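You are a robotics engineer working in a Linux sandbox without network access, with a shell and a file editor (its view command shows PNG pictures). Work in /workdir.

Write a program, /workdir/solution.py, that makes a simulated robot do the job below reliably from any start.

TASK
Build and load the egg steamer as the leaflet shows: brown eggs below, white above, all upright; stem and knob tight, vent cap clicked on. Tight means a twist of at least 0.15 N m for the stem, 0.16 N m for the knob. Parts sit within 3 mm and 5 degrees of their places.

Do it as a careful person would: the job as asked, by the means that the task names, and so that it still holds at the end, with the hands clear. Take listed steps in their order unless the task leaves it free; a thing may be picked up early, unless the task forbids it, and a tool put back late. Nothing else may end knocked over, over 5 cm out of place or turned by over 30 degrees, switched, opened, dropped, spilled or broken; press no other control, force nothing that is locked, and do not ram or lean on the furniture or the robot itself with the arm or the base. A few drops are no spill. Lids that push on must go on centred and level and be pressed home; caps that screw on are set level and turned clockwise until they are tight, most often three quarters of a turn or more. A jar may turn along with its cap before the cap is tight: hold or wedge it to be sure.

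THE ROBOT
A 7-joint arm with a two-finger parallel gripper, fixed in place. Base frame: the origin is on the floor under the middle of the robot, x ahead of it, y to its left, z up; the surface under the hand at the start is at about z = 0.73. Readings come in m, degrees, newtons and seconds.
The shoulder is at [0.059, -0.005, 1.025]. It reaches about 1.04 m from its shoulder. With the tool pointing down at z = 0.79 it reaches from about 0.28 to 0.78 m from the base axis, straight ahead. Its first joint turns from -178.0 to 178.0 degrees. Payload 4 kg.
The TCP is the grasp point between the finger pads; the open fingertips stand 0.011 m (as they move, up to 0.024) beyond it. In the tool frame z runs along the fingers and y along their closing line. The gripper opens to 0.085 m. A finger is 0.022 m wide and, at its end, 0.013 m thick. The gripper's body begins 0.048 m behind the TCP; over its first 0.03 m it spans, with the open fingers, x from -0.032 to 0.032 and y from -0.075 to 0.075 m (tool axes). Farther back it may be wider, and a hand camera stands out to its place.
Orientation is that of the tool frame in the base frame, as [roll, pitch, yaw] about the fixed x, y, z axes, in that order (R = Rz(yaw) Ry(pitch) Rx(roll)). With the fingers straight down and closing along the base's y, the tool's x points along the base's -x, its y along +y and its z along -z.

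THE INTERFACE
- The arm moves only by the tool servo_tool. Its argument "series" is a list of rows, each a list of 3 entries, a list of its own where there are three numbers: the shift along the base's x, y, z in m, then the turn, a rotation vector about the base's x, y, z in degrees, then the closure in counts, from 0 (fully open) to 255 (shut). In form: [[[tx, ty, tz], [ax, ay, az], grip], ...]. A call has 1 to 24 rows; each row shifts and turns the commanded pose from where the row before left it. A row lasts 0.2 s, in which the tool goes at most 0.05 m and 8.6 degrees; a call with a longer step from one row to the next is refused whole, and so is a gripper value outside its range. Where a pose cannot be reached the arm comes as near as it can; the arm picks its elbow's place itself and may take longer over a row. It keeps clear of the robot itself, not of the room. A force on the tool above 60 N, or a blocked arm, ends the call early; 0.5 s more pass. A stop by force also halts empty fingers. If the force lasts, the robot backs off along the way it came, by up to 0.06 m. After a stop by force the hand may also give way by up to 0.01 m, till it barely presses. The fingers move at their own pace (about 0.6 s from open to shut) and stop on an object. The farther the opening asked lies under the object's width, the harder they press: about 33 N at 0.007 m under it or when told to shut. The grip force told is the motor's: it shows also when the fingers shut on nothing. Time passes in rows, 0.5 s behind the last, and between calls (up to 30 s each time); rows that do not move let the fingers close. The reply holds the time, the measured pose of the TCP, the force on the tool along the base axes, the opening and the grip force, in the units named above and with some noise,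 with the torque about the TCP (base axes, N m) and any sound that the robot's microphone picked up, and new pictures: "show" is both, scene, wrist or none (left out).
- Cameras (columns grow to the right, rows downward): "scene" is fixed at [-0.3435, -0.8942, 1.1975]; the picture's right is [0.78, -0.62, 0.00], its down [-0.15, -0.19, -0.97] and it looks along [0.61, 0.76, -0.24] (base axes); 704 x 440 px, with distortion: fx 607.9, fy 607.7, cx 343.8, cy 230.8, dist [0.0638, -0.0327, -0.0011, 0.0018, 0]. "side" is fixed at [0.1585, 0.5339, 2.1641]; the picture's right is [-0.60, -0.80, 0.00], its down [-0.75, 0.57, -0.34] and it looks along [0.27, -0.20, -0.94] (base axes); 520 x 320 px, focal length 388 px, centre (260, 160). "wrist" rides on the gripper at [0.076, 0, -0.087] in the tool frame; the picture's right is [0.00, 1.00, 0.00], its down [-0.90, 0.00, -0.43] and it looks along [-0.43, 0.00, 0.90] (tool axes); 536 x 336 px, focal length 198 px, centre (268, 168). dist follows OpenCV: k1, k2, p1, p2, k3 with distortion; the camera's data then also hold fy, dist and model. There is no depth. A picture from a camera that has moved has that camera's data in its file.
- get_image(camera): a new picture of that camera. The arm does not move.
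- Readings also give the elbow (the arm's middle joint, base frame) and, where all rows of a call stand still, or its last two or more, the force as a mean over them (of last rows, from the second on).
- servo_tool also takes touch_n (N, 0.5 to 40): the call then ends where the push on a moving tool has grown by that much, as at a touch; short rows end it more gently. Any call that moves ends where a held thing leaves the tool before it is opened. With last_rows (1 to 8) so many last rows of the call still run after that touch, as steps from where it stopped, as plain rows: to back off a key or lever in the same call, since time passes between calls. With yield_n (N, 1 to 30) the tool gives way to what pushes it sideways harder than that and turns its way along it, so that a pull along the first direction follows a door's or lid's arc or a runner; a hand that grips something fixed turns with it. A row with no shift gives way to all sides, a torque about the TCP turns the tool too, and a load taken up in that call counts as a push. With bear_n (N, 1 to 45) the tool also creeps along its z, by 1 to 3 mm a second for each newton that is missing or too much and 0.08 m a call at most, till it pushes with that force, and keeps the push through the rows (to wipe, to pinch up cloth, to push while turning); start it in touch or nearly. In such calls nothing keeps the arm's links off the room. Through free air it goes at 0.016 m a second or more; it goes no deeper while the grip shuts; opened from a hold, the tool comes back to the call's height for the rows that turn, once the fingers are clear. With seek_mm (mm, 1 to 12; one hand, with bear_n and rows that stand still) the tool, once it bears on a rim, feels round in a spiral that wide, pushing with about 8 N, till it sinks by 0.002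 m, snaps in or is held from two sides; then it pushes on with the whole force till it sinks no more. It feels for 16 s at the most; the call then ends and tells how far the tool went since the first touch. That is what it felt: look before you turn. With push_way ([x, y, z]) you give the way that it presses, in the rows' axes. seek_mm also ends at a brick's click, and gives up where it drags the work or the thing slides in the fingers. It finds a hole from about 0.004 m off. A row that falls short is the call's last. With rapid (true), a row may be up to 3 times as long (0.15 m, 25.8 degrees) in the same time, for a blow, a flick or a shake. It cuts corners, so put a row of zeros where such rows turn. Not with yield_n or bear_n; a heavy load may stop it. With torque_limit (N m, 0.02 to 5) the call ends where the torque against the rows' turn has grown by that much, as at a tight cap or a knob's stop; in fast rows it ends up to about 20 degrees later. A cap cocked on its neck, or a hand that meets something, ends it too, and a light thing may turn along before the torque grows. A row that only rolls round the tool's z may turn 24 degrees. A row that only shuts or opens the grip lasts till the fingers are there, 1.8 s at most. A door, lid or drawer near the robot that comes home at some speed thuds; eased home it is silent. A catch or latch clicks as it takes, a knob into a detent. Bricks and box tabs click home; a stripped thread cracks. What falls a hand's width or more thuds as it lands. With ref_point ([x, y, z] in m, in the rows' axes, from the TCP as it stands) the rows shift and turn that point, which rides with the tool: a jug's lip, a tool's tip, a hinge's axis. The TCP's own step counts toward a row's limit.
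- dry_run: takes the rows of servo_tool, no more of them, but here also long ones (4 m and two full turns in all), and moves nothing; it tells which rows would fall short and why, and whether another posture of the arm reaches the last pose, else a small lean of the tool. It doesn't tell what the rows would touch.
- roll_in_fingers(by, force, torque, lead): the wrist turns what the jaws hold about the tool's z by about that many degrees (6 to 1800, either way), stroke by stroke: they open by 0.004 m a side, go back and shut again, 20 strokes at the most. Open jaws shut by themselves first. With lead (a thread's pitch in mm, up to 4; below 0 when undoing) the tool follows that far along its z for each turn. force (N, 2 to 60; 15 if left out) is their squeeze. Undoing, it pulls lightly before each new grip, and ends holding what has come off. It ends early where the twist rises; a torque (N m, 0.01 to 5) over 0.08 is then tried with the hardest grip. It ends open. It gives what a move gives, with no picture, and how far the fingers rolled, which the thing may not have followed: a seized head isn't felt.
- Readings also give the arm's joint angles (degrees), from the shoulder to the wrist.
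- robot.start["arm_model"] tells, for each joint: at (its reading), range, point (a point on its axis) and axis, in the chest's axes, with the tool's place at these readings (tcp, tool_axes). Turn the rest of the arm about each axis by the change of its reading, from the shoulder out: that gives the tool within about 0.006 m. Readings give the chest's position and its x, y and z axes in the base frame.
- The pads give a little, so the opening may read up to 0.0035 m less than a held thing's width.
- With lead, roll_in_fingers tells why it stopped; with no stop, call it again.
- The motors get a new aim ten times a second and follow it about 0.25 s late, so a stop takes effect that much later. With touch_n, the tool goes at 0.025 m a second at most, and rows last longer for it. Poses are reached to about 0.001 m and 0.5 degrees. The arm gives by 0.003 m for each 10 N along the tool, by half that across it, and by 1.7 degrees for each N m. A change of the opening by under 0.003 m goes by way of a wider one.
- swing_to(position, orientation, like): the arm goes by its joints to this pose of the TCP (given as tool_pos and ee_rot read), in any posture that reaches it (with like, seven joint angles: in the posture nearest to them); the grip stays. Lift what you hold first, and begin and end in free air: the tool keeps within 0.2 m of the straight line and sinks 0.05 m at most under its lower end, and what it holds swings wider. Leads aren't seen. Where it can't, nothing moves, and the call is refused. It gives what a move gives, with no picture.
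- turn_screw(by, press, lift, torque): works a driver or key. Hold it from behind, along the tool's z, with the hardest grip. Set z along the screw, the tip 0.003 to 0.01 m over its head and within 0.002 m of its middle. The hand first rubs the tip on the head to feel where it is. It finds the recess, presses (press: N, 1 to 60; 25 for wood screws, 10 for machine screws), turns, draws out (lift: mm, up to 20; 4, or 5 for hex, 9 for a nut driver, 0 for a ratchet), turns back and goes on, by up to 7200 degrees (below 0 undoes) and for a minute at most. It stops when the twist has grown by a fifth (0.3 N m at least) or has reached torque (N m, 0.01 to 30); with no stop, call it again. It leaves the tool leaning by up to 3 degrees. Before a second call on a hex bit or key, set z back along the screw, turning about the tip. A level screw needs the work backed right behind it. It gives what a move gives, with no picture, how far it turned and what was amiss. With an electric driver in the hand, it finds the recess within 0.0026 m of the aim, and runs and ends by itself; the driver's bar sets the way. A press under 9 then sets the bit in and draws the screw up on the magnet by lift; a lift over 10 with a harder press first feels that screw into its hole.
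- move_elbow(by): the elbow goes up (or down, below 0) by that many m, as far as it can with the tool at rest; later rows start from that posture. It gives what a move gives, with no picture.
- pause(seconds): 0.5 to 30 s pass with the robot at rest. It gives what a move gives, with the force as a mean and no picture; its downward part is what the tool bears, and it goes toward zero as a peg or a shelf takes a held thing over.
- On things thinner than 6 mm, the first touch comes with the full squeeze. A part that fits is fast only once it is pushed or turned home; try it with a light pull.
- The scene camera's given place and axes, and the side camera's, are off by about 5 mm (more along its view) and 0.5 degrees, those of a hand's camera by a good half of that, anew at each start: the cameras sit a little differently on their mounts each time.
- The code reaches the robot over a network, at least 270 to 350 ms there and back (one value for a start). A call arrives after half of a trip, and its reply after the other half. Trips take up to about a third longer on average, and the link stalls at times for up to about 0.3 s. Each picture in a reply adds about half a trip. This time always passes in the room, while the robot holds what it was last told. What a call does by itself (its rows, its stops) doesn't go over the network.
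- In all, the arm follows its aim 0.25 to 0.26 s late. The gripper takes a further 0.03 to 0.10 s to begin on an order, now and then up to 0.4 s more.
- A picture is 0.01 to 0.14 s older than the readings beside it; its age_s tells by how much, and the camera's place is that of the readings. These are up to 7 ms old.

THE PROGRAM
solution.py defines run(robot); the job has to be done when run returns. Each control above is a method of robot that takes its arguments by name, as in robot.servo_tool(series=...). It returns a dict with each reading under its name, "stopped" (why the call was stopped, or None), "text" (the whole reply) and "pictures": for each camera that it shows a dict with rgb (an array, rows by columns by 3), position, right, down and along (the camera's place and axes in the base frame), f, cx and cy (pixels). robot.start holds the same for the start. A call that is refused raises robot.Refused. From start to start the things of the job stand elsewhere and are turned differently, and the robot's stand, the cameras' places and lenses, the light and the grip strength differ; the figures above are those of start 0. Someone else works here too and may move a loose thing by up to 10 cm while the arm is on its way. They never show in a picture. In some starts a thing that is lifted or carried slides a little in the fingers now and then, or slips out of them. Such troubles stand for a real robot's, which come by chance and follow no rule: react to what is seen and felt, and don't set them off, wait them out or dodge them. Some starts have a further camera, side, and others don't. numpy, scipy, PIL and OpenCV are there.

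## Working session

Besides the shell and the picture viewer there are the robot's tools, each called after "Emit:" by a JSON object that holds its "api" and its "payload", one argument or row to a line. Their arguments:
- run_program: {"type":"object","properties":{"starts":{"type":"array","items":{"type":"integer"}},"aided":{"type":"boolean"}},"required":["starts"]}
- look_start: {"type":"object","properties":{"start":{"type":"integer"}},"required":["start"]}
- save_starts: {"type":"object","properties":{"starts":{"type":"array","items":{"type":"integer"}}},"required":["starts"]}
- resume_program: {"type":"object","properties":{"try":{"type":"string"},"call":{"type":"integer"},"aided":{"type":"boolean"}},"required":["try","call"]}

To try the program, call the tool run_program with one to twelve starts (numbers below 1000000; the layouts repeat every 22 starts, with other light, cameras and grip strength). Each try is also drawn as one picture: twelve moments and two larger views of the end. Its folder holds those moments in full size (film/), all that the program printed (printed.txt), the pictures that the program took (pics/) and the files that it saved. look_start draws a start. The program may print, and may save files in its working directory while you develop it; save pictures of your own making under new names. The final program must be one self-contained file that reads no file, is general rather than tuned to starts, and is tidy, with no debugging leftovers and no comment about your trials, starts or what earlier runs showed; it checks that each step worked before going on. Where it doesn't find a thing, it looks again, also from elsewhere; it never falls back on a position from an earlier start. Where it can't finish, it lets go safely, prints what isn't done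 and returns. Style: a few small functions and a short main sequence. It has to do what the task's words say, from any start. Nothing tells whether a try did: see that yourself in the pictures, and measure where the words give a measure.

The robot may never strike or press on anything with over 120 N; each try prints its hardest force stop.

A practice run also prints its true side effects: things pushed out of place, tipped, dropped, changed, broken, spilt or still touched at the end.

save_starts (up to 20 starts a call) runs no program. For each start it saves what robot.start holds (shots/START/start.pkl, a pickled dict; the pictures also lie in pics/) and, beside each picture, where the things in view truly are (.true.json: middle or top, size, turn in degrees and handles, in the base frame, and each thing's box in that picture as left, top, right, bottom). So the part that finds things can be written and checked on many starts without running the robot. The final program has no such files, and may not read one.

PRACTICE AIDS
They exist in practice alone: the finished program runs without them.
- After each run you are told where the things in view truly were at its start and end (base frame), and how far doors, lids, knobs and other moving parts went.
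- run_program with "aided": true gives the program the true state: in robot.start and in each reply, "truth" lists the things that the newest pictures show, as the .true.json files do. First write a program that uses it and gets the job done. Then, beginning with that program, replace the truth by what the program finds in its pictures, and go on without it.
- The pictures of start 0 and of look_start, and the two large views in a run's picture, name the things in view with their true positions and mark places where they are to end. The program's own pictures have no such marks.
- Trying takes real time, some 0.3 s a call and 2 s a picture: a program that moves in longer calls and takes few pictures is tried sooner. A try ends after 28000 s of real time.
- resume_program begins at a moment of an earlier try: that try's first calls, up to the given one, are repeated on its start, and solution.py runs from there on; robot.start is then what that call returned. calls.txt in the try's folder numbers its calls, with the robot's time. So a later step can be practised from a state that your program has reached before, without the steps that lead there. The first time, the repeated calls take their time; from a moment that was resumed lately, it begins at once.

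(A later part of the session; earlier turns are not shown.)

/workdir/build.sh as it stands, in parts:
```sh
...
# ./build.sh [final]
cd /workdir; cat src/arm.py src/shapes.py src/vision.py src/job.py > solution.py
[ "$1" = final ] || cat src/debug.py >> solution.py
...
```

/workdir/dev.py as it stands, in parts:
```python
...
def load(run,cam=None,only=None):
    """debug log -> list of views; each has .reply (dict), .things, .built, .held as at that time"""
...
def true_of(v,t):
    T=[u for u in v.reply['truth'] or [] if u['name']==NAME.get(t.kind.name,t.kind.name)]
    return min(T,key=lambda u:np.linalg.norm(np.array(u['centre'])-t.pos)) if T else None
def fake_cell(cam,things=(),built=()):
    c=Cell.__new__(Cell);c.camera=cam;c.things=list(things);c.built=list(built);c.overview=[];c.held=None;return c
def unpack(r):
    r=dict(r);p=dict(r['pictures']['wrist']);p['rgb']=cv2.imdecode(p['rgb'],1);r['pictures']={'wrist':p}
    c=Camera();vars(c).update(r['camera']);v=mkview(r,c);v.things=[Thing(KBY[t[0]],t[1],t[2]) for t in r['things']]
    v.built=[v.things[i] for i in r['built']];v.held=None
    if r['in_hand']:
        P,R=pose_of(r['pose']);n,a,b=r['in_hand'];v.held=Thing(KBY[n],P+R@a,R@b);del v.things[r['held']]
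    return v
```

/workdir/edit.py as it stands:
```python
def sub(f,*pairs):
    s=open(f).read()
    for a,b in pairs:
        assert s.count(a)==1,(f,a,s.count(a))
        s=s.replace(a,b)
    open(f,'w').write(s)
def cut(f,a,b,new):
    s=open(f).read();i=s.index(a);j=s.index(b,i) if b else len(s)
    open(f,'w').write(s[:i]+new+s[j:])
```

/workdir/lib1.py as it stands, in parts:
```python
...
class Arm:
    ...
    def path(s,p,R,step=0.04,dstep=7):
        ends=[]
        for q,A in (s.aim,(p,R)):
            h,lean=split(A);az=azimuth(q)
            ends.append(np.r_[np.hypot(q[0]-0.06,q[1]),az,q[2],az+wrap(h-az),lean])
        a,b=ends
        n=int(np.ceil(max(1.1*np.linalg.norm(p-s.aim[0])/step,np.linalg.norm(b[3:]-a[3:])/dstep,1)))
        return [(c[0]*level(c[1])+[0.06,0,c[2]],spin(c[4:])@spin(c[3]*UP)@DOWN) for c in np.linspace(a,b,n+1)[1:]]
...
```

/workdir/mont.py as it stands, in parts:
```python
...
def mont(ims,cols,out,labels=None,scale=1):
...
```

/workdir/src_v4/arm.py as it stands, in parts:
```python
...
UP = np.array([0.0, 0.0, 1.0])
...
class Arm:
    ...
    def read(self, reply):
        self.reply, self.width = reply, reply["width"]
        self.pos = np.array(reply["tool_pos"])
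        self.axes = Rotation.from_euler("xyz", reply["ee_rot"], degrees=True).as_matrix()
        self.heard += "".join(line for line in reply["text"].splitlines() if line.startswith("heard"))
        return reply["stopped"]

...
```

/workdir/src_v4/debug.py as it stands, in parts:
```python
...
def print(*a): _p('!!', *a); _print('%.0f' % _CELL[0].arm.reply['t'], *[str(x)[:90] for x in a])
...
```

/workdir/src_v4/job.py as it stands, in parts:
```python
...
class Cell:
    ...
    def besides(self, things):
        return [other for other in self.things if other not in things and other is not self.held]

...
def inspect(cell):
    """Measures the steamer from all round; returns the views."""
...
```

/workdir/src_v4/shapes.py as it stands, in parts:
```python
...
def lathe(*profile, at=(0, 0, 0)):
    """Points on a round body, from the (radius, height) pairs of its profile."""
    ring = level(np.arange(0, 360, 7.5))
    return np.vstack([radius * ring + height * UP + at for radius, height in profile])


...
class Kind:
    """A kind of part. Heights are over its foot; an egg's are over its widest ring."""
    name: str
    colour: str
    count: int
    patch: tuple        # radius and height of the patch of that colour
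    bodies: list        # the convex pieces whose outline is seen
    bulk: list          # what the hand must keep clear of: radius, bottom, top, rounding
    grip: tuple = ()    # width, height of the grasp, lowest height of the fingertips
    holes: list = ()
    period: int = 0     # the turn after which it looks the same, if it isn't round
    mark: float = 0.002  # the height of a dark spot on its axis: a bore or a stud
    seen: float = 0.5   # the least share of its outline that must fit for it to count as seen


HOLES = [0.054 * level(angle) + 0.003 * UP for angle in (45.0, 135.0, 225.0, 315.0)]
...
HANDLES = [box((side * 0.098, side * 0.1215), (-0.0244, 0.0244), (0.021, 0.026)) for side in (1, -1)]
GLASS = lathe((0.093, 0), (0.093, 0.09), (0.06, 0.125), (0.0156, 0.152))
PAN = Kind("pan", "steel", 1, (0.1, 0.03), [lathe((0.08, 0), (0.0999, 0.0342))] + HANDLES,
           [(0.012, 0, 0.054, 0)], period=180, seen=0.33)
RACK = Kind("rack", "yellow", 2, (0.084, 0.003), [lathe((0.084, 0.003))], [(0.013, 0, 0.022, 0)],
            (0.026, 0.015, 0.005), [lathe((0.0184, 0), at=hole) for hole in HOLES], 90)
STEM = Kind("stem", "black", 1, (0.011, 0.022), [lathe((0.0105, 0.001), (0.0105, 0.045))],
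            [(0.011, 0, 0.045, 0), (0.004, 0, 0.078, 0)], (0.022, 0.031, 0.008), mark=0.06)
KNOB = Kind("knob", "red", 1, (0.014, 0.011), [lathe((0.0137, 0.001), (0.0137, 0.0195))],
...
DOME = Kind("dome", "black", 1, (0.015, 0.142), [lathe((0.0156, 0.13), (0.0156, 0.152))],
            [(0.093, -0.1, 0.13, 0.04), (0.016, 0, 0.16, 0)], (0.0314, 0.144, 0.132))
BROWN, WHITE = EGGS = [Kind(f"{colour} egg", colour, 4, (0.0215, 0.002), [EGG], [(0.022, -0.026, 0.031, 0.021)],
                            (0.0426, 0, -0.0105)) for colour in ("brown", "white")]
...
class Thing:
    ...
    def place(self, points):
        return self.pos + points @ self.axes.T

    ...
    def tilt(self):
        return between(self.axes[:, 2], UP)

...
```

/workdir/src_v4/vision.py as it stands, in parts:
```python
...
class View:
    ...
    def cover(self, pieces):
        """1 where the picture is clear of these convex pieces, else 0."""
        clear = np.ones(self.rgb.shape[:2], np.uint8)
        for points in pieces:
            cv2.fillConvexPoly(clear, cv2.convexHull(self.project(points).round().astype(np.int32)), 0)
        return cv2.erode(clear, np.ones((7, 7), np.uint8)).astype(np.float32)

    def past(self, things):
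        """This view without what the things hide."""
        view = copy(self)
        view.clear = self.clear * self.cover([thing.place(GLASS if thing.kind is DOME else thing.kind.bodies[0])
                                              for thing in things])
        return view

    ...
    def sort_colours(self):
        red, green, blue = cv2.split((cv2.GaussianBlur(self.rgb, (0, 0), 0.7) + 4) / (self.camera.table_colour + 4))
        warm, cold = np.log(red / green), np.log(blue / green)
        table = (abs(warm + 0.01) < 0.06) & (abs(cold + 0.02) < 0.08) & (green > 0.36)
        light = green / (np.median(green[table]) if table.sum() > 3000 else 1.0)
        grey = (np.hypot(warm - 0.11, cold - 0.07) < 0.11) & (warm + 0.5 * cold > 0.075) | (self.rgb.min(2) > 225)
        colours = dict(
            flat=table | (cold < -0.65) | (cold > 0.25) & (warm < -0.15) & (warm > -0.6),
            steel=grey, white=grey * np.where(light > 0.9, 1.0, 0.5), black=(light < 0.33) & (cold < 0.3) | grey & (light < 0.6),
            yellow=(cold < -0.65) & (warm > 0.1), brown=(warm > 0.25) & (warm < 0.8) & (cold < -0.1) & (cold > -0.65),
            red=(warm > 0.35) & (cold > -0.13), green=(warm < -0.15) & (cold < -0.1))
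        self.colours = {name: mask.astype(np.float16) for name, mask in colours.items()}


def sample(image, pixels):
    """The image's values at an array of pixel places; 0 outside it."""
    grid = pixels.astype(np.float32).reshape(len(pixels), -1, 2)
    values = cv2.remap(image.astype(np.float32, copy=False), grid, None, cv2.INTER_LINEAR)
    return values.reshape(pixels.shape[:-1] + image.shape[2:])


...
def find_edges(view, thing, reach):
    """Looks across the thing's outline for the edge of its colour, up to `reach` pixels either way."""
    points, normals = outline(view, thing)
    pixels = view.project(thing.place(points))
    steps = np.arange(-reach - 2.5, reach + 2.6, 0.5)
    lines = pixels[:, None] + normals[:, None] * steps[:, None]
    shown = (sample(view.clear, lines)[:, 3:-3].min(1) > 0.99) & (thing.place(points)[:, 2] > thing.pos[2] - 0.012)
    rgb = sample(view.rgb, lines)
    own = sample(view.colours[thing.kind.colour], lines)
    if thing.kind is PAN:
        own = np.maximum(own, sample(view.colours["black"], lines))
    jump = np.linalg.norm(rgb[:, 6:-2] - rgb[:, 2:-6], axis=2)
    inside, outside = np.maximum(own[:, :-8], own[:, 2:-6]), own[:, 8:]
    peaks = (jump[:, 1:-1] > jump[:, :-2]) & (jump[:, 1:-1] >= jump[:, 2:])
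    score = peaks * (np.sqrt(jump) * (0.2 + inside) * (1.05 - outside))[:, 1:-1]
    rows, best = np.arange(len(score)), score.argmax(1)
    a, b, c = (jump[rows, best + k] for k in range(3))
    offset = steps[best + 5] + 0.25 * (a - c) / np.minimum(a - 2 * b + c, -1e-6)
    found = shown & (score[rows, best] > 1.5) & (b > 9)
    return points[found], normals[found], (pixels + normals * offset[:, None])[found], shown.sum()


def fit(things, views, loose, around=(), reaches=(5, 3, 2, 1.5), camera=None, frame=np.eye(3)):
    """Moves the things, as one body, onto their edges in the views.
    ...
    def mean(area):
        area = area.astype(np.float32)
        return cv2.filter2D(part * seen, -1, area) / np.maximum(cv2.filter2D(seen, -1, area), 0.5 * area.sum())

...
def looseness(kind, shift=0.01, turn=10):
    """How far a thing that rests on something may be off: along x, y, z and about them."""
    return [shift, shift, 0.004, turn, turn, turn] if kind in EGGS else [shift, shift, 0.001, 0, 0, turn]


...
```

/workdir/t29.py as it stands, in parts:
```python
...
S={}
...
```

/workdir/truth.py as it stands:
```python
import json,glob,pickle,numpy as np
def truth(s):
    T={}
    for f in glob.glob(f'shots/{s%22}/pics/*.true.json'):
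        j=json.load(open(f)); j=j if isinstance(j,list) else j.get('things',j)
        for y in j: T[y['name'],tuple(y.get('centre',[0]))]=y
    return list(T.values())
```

View /workdir/v/a.png

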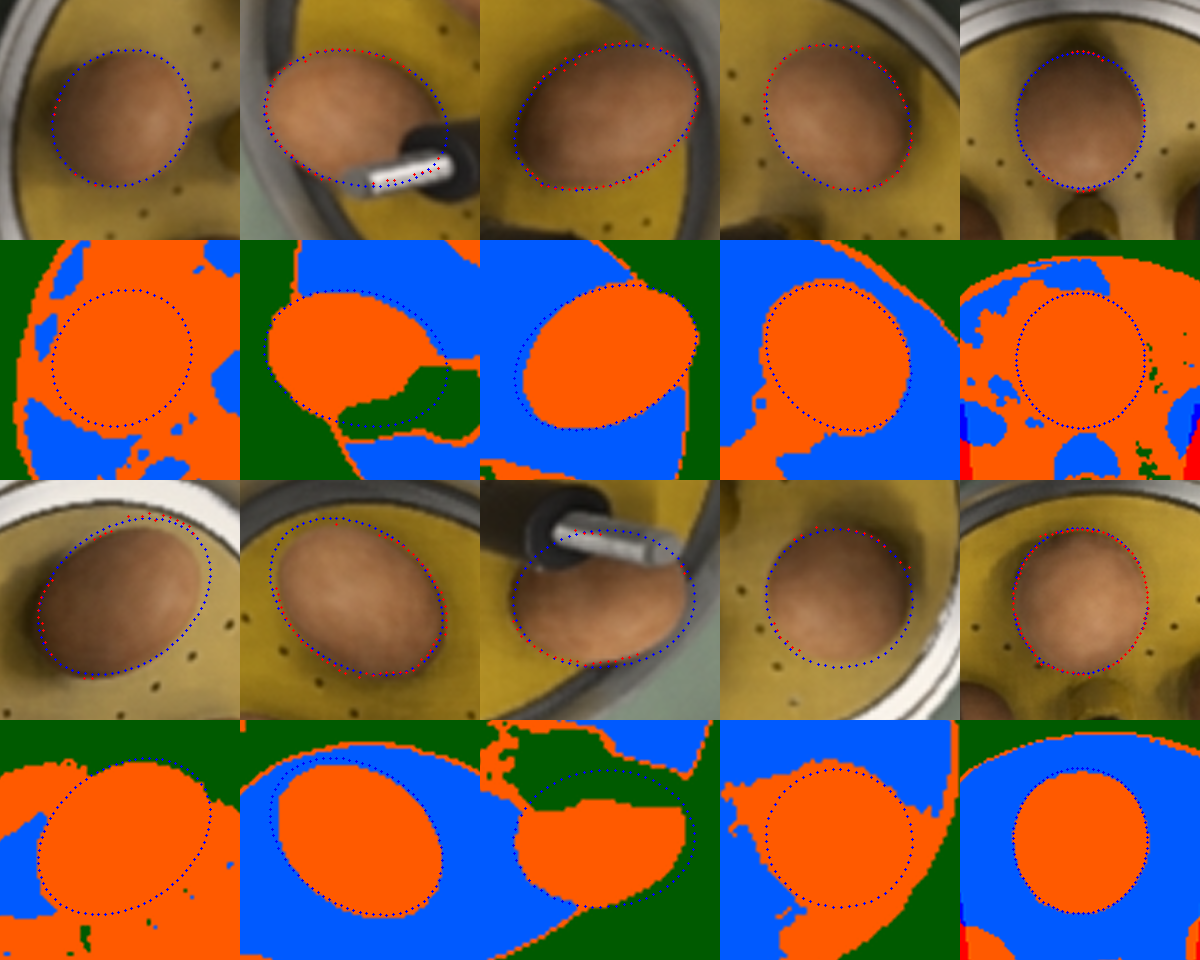

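```bash
cd /workdir && sed -i '/matplotlib; /d; /^fig,ax/,$d' t29.py && cat >> t29.py <<'EOF'
pickle.dump(S,open('v/cols.pkl','wb'));ims=[]
for k,s in S.items():
    s=np.vstack(s);h=np.histogram2d(-s[:,1],s[:,0],bins=110,range=[[-.4,1.8],[-.6,1.6]])[0]
    im=cv2.resize(cv2.applyColorMap((np.log1p(h)/np.log1p(h.max())*255).astype(np.uint8),cv2.COLORMAP_JET),None,fx=3,fy=3,interpolation=0)
    for x in (0,.5,1,1.5):
        cv2.line(im,(int((x+.6)*150),0),(int((x+.6)*150),330),(255,255,255));cv2.line(im,(0,int((x+.4)*150)),(330,int((x+.4)*150)),(255,255,255))
    ims.append(im)
mont(ims,4,'v/a.png',list(S))
EOF
python3 t29.py
```

```text
(no output)
```

View /workdir/v/a.png

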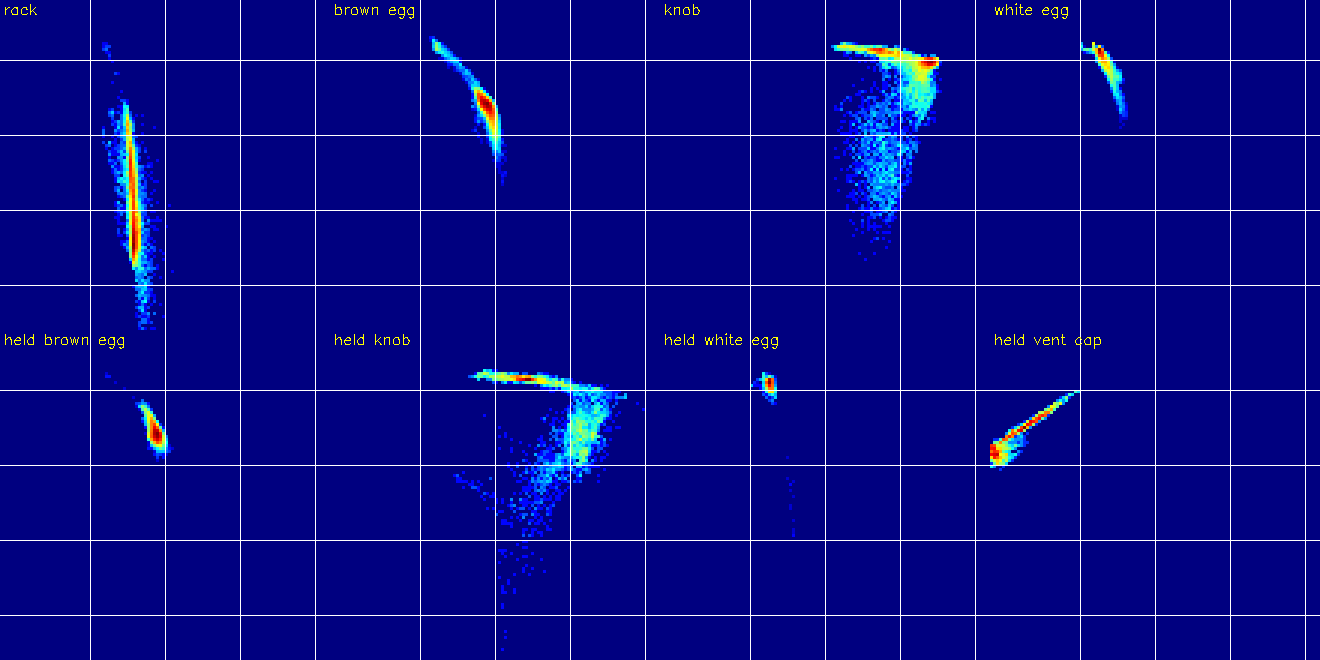

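```bash
cd /workdir && cat > t30.py <<'EOF'
# tilt measurement over all inspections; argv[1] = patch file
from dev import *
if len(sys.argv)>1: exec(open(sys.argv[1]).read())
out={}
for name,G in pickle.load(open('v/inspect.pkl','rb')):
    V=[unpack(r) for r in G];v=V[0];R=[t for t in v.built if t.kind is RACK];k=BROWN if len(R)==1 else WHITE
    c=fake_cell(v.camera,v.things,v.built)
    for t in [t for t in v.built if t.kind is k]:
        T=true_of(v,t)
        for _ in range(globals().get('REP',1)): q,(e,)=fit([t if _==0 else e],V,looseness(k,0.003),c.besides([t]))
        out.setdefault(k.name,[]).append([q,e.tilt(),T['tilt'],*((e.place(.0023*UP)-T['centre'])*1000)])
for k,a in out.items():
    a=np.array(a);d=a[:,1]-a[:,2];lo=a[:,2]<=3
    print(k,len(a),'q min %.2f med %.2f'%(a[:,0].min(),np.median(a[:,0])),'tilt err mean %.2f sd %.2f'%(d.mean(),d.std()),'| true<=3 but >4.5: %d/%d'%((a[lo,1]>4.5).sum(),lo.sum()),'| true>=5:',[(int(x[2]),round(x[1],1)) for x in a if x[2]>=5],'pos',a[:,3:].mean(0).round(2),a[:,3:].std(0).round(2),np.bincount(a[:,2].astype(int)))
EOF
python3 t30.py > /tmp/o0 & 
cd /workdir; mkdir -p /tmp/p; cat > /tmp/p/a.py <<'EOF'
src=open('src/vision.py').read()
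src=src.replace("yellow=(cold < -0.65) & (warm > 0.1), brown=(warm > 0.25) & (warm < 0.8) & (cold < -0.1) & (cold > -0.65),","yellow=(cold < -0.35) & (warm > 0.1) & (warm < 0.3 - 0.15 * cold), brown=(warm > 0.3 - 0.15 * cold) & (warm < 0.6) & (cold < -0.06) & (cold > -0.75),").replace("red=(warm > 0.35) & (cold > -0.13)","red=(warm > 0.35) & (cold > -0.05) | (warm > 0.6)")
exec(src)
EOF
python3 t30.py /tmp/p/a.py; wait; cat /tmp/o0
```

```text
brown egg 128 q min 0.45 med 0.66 tilt err mean 1.01 sd 1.32 | true<=3 but >4.5: 8/120 | true>=5: [(9, np.float64(10.2)), (7, np.float64(6.6)), (6, np.float64(8.3))] pos [-0.08 -0.03  0.69] [0.59 0.36 0.52] [14 59 33 14  5  0  1  1  0  1]
white egg 76 q min 0.55 med 0.77 tilt err mean 0.52 sd 1.14 | true<=3 but >4.5: 0/71 | true>=5: [(5, np.float64(3.5)), (5, np.float64(5.1)), (5, np.float64(3.2)), (5, np.float64(4.3))] pos [-0.05  0.02  0.86] [0.48 0.44 0.63] [10 42 14  5  1  4]
brown egg 128 q min 0.45 med 0.66 tilt err mean 1.01 sd 1.32 | true<=3 but >4.5: 8/120 | true>=5: [(9, np.float64(10.2)), (7, np.float64(6.6)), (6, np.float64(8.3))] pos [-0.08 -0.03  0.69] [0.59 0.36 0.52] [14 59 33 14  5  0  1  1  0  1]
white egg 76 q min 0.55 med 0.77 tilt err mean 0.52 sd 1.14 | true<=3 but >4.5: 0/71 | true>=5: [(5, np.float64(3.5)), (5, np.float64(5.1)), (5, np.float64(3.2)), (5, np.float64(4.3))] pos [-0.05  0.02  0.86] [0.48 0.44 0.63] [10 42 14  5  1  4]
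```

```bash
cd /workdir && sed -i "s/^from dev import \*$/import dev,sys\nif len(sys.argv)>1: exec(open(sys.argv[1]).read(),dev.__dict__)\nfrom dev import */; /^if len(sys.argv)>1: exec(open(sys.argv\[1\]).read())$/d; s/round(x\[1\],1)/float(round(x[1],1))/" t30.py && cat > /tmp/e4.py <<'EOF'
import sys; sys.path.insert(0,'/workdir')
from edit import *
sub('src/vision.py',('''            yellow=(cold < -0.65) & (warm > 0.1), brown=(warm > 0.25) & (warm < 0.8) & (cold < -0.1) & (cold > -0.65),
            red=(warm > 0.35) & (cold > -0.13), green=(warm < -0.15) & (cold < -0.1))''','''            yellow=(cold < -0.35) & (warm > 0.1) & (warm < 0.3 - 0.15 * cold),
            brown=(cold < -0.06) & (cold > -0.75) & (warm > 0.3 - 0.15 * cold) & (warm < 0.6),
            red=(warm > 0.35) & (cold > -0.05) | (warm > 0.6), green=(warm < -0.15) & (cold < -0.1))'''),
('''        view.clear = self.clear * self.cover([thing.place(GLASS if thing.kind is DOME else thing.kind.bodies[0])
                                              for thing in things])''','''        view.clear = self.clear * self.cover([thing.place(piece) for thing in things
                                              for piece in [thing.kind.bodies[0], *thing.kind.extras]])'''))
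sub('src/shapes.py',('''    period: int''','''    extras: list = ()   # pieces that hide things but whose outline is not sought
    period: int'''),(' for hole in HOLES], 90)',' for hole in HOLES], period=90)'),(', mark=0.06)',',\n            extras=[lathe((0.003, 0.045), (0.003, 0.078))], mark=0.06)'),
('GLASS = lathe((0.093, 0), (0.093, 0.09), (0.06, 0.125), (0.0156, 0.152))\n',''),('(0.0314, 0.144, 0.132))','(0.0314, 0.144, 0.132),\n            extras=[lathe((0.093, 0), (0.093, 0.09), (0.06, 0.125), (0.0156, 0.152))])'))
EOF
python3 /tmp/e4.py; cat > /tmp/p/a.py <<'EOF'
src=open('src/vision.py').read()
src=src.replace("    rgb = sample(view.rgb, lines)\n","    rgb = sample(view.rgb, lines)\n    lg=np.log(rgb+8);rgb=np.concatenate([rgb*0.5,250*(lg[...,:1]-lg[...,1:2]),100*(lg[...,2:]-lg[...,1:2])],2)\n")
exec(src)
EOF
python3 t30.py > /tmp/o0 & python3 t30.py /tmp/p/a.py; wait; cat /tmp/o0
```

```text
brown egg 128 q min 0.72 med 0.81 tilt err mean 1.06 sd 1.28 | true<=3 but >4.5: 14/120 | true>=5: [(9, 8.7), (7, 6.3), (6, 7.0)] pos [0.07 0.06 1.03] [0.58 0.34 0.56] [14 59 33 14  5  0  1  1  0  1]
white egg 76 q min 0.46 med 0.69 tilt err mean 2.94 sd 1.98 | true<=3 but >4.5: 28/71 | true>=5: [(5, 4.4), (5, 5.9), (5, 5.3), (5, 5.9)] pos [-0.07  0.02  1.24] [0.51 0.5  0.71] [10 42 14  5  1  4]
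brown egg 128 q min 0.70 med 0.77 tilt err mean 0.89 sd 1.21 | true<=3 but >4.5: 5/120 | true>=5: [(9, 10.2), (7, 7.2), (6, 9.5)] pos [-0.07 -0.02  0.59] [0.59 0.34 0.52] [14 59 33 14  5  0  1  1  0  1]
white egg 76 q min 0.55 med 0.77 tilt err mean 0.52 sd 1.14 | true<=3 but >4.5: 0/71 | true>=5: [(5, 3.5), (5, 5.1), (5, 3.2), (5, 4.3)] pos [-0.05  0.02  0.86] [0.48 0.44 0.63] [10 42 14  5  1  4]
```

```bash
cd /workdir && ls && wc -l src/*.py && cat src/arm.py
```

```text
build.sh
cal0.py
dev.py
edit.py
kin.py
last.py
lib0.py
lib1.py
m18.npy
meas1.py
mont.py
pics
resume.py
runs
shots
solution.py
src
src_v2
src_v3
src_v4
start0
t1.py
t10.py
t11.py
t12.py
t13.py
t14.py
t15.py
t16.py
t17.py
t18.py
t19.py
t2.py
t20.py
t21.py
t22.py
t23.py
t24.py
t25.py
t26.py
t27.py
t28.py
t29.py
t3.py
t30.py
t4.py
t5.py
t6.py
t7.py
t8.py
t9.py
truth.py
v
vis0.py
  164 src/arm.py
   42 src/collect.py
   85 src/debug.py
    9 src/faults.py
  558 src/job.py
  121 src/shapes.py
  206 src/vision.py
 1185 total
"""Builds and loads the egg steamer, guided by the hand camera and by touch."""
from contextlib import suppress
from copy import copy
from dataclasses import dataclass

import cv2
import numpy as np
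from scipy.spatial.transform import Rotation

UP = np.array([0.0, 0.0, 1.0])
SHOULDER = np.array([0.06, 0.0, 1.025])
UPPER_ARM, FOREARM, HAND = 0.42, 0.314, 0.3095
CAMERA = np.array([0.076, 0.0, -0.087])


class Trouble(Exception):
    """A step did not work."""


def wrap(angle, period=360):
    return (angle + period / 2) % period - period / 2


def unit(v):
    return v / np.maximum(np.linalg.norm(v, axis=-1, keepdims=True), 1e-12)


def level(angle):
    a = np.radians(angle)
    return np.stack([np.cos(a), np.sin(a), np.zeros_like(a)], -1)


def bearing(v):
    return np.degrees(np.arctan2(v[..., 1], v[..., 0]))


def azimuth(p):
    return bearing(p - SHOULDER)


def between(a, b):
    return np.degrees(np.arctan2(np.linalg.norm(np.cross(a, b), axis=-1), (a * b).sum(-1)))


def spin(vector):
    return Rotation.from_rotvec(vector, degrees=True).as_matrix()


def turn_of(axes):
    return Rotation.from_matrix(axes).as_rotvec(degrees=True)


def turn_onto(a, b):
    return unit(np.cross(a, b)) * between(a, b)


def hand_axes(heading, tilt=0.0, toward=None):
    """Fingers down with the camera toward `heading`, then tilted to point toward `toward`."""
    toward = heading if toward is None else toward
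    return spin(tilt * level(toward - 90.0)) @ spin(heading * UP) @ np.diag([1.0, -1.0, -1.0])


# ---------------------------------------------------------------- the arm

def joints(pos, axes):
    """The wrist's distance and the joint angles of the plain elbow-up posture."""
    wrist = pos - HAND * axes[:, 2] - SHOULDER
    far = np.linalg.norm(wrist)
    span = np.clip(far, 0.15, UPPER_ARM + FOREARM - 1e-6)
    shoulder = between(wrist, UP) - np.degrees(np.arccos((UPPER_ARM**2 + span**2 - FOREARM**2) / (2 * UPPER_ARM * span)))
    elbow = np.degrees(np.arccos((span**2 - UPPER_ARM**2 - FOREARM**2) / (2 * UPPER_ARM * FOREARM)))
    hinge = level(bearing(wrist) + 90.0)
    forearm = spin((shoulder + elbow) * hinge) @ UP
    bend = unit(np.cross(forearm, axes[:, 2]))
    roll = np.degrees(np.arctan2(np.cross(hinge, bend) @ forearm, hinge @ bend))
    twist = np.degrees(np.arctan2(bend @ axes[:, 0], -bend @ axes[:, 1]))
    return far, np.array([bearing(wrist), shoulder, 0.0, elbow, roll, between(forearm, axes[:, 2]), twist])


def strain(pos, axes):
    """0 for an easy pose, 1 or more for one at the limits of the arm."""
    far, q = joints(pos, axes)
    over = [(far - 0.68) / 0.045, (0.33 - far) / 0.07, (40 - q[5]) / 25, (q[5] - 95) / 18,
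            (abs(q[4]) - 40) / 50, (abs(q[6]) - 110) / 55]
    return float((np.maximum(over, 0) ** 2).sum())


def route(start, end):
    """Poses that ease from one pose to another round the robot, never through the wrist's stop."""
    ends = []
    for pos, axes in (start, end):
        own = spin(-azimuth(pos) * UP) @ axes
        lean = turn_onto(-UP, own[:, 2])
        ends.append([np.hypot(*(pos - SHOULDER)[:2]), azimuth(pos), pos[2], bearing(spin(-lean) @ own[:, 0]), *lean])
    a, b = np.array(ends)
    length = np.linalg.norm((b - a)[:3] * [1, np.radians(max(a[0], b[0])), 1])
    turn = abs(b[1] - a[1] + b[3] - a[3]) + np.linalg.norm((b - a)[4:]) + abs(b[1] - a[1]) * 0.6
    count = int(max(length / 0.03, turn / 5.3)) + 1
    share = np.linspace(0, 1, count + 1)[1:, None]
    return [(c[0] * level(c[1]) + [*SHOULDER[:2], c[2]], spin(c[1] * UP) @ spin(c[4:]) @ hand_axes(c[3]))
            for c in a + (b - a) * share**2 * (3 - 2 * share)]


class Arm:
    def __init__(self, robot):
        self.robot, self.grip, self.heard = robot, 0, ""
        self.read(robot.start)

    def read(self, reply):
        self.reply, self.width = reply, reply["width"]
        self.pos = np.array(reply["tool_pos"])
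        self.axes = Rotation.from_euler("xyz", reply["ee_rot"], degrees=True).as_matrix()
        self.heard += "".join(line for line in reply["text"].splitlines() if line.startswith("heard"))
        return reply["stopped"]

    def follow(self, poses, **options):
        """Runs through the poses; returns why the arm stopped early, if it did."""
        steps = [[(p - q).tolist(), turn_of(a @ b.T).tolist(), self.grip]
                 for (p, a), (q, b) in zip(poses, [(self.pos, self.axes)] + poses)]
        for first in range(0, len(steps), 24):
            stopped = self.read(self.robot.servo_tool(series=steps[first:first + 24], **options))
            if stopped:
                return stopped

    def move(self, poses):
        if self.follow(poses):
            raise Trouble(f"the arm was stopped ({self.reply['stopped']})")

    def stay(self, rows, **options):
        self.follow([(self.pos, self.axes)] * rows, **options)

    def go(self, pos, axes=None, within=0.006):
        axes = self.axes if axes is None else axes
        for _ in range(3):
            self.move(route((self.pos, self.axes), (pos, axes)))
            if np.linalg.norm(self.pos - pos) < within and np.linalg.norm(turn_of(self.axes @ axes.T)) < 2:
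                return
        raise Trouble("the arm did not reach a pose")

    def swing(self, pos, axes):
        self.read(self.robot.swing_to(position=pos.tolist(), like=joints(pos, axes)[1].tolist(),
                                      orientation=Rotation.from_matrix(axes).as_euler("xyz", degrees=True).tolist()))

    def fingers(self, width):
        self.grip = int(np.clip((0.0853 - width) / 0.000334, 0, 255))
        self.stay(1)

    def settle(self, target, point=np.zeros(3)):
        """Brings a point that rides with the tool closely onto the target."""
        for gain, within in zip((1.0, 0.8) + (0.6,) * 6, np.linspace(0.0004, 0.0008, 8)):
            miss = target - self.pos - self.axes @ point
            if np.linalg.norm(miss * [1, 1, 0.4]) < within:
                return
            self.move(route((self.pos, self.axes), (self.pos + gain * miss, self.axes)))

    def feel(self, pos, touch, step=0.004):
        """Goes straight toward `pos`; tells whether a touch ended that."""
        count = int(np.linalg.norm(pos - self.pos) / step) + 1
        return bool(self.follow([(p, self.axes) for p in np.linspace(self.pos, pos, count + 1)[1:]], touch_n=touch))

    def force(self):
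        """The mean upward force on the tool at rest."""
        self.stay(8)
        return self.reply["mean force"][2]
```

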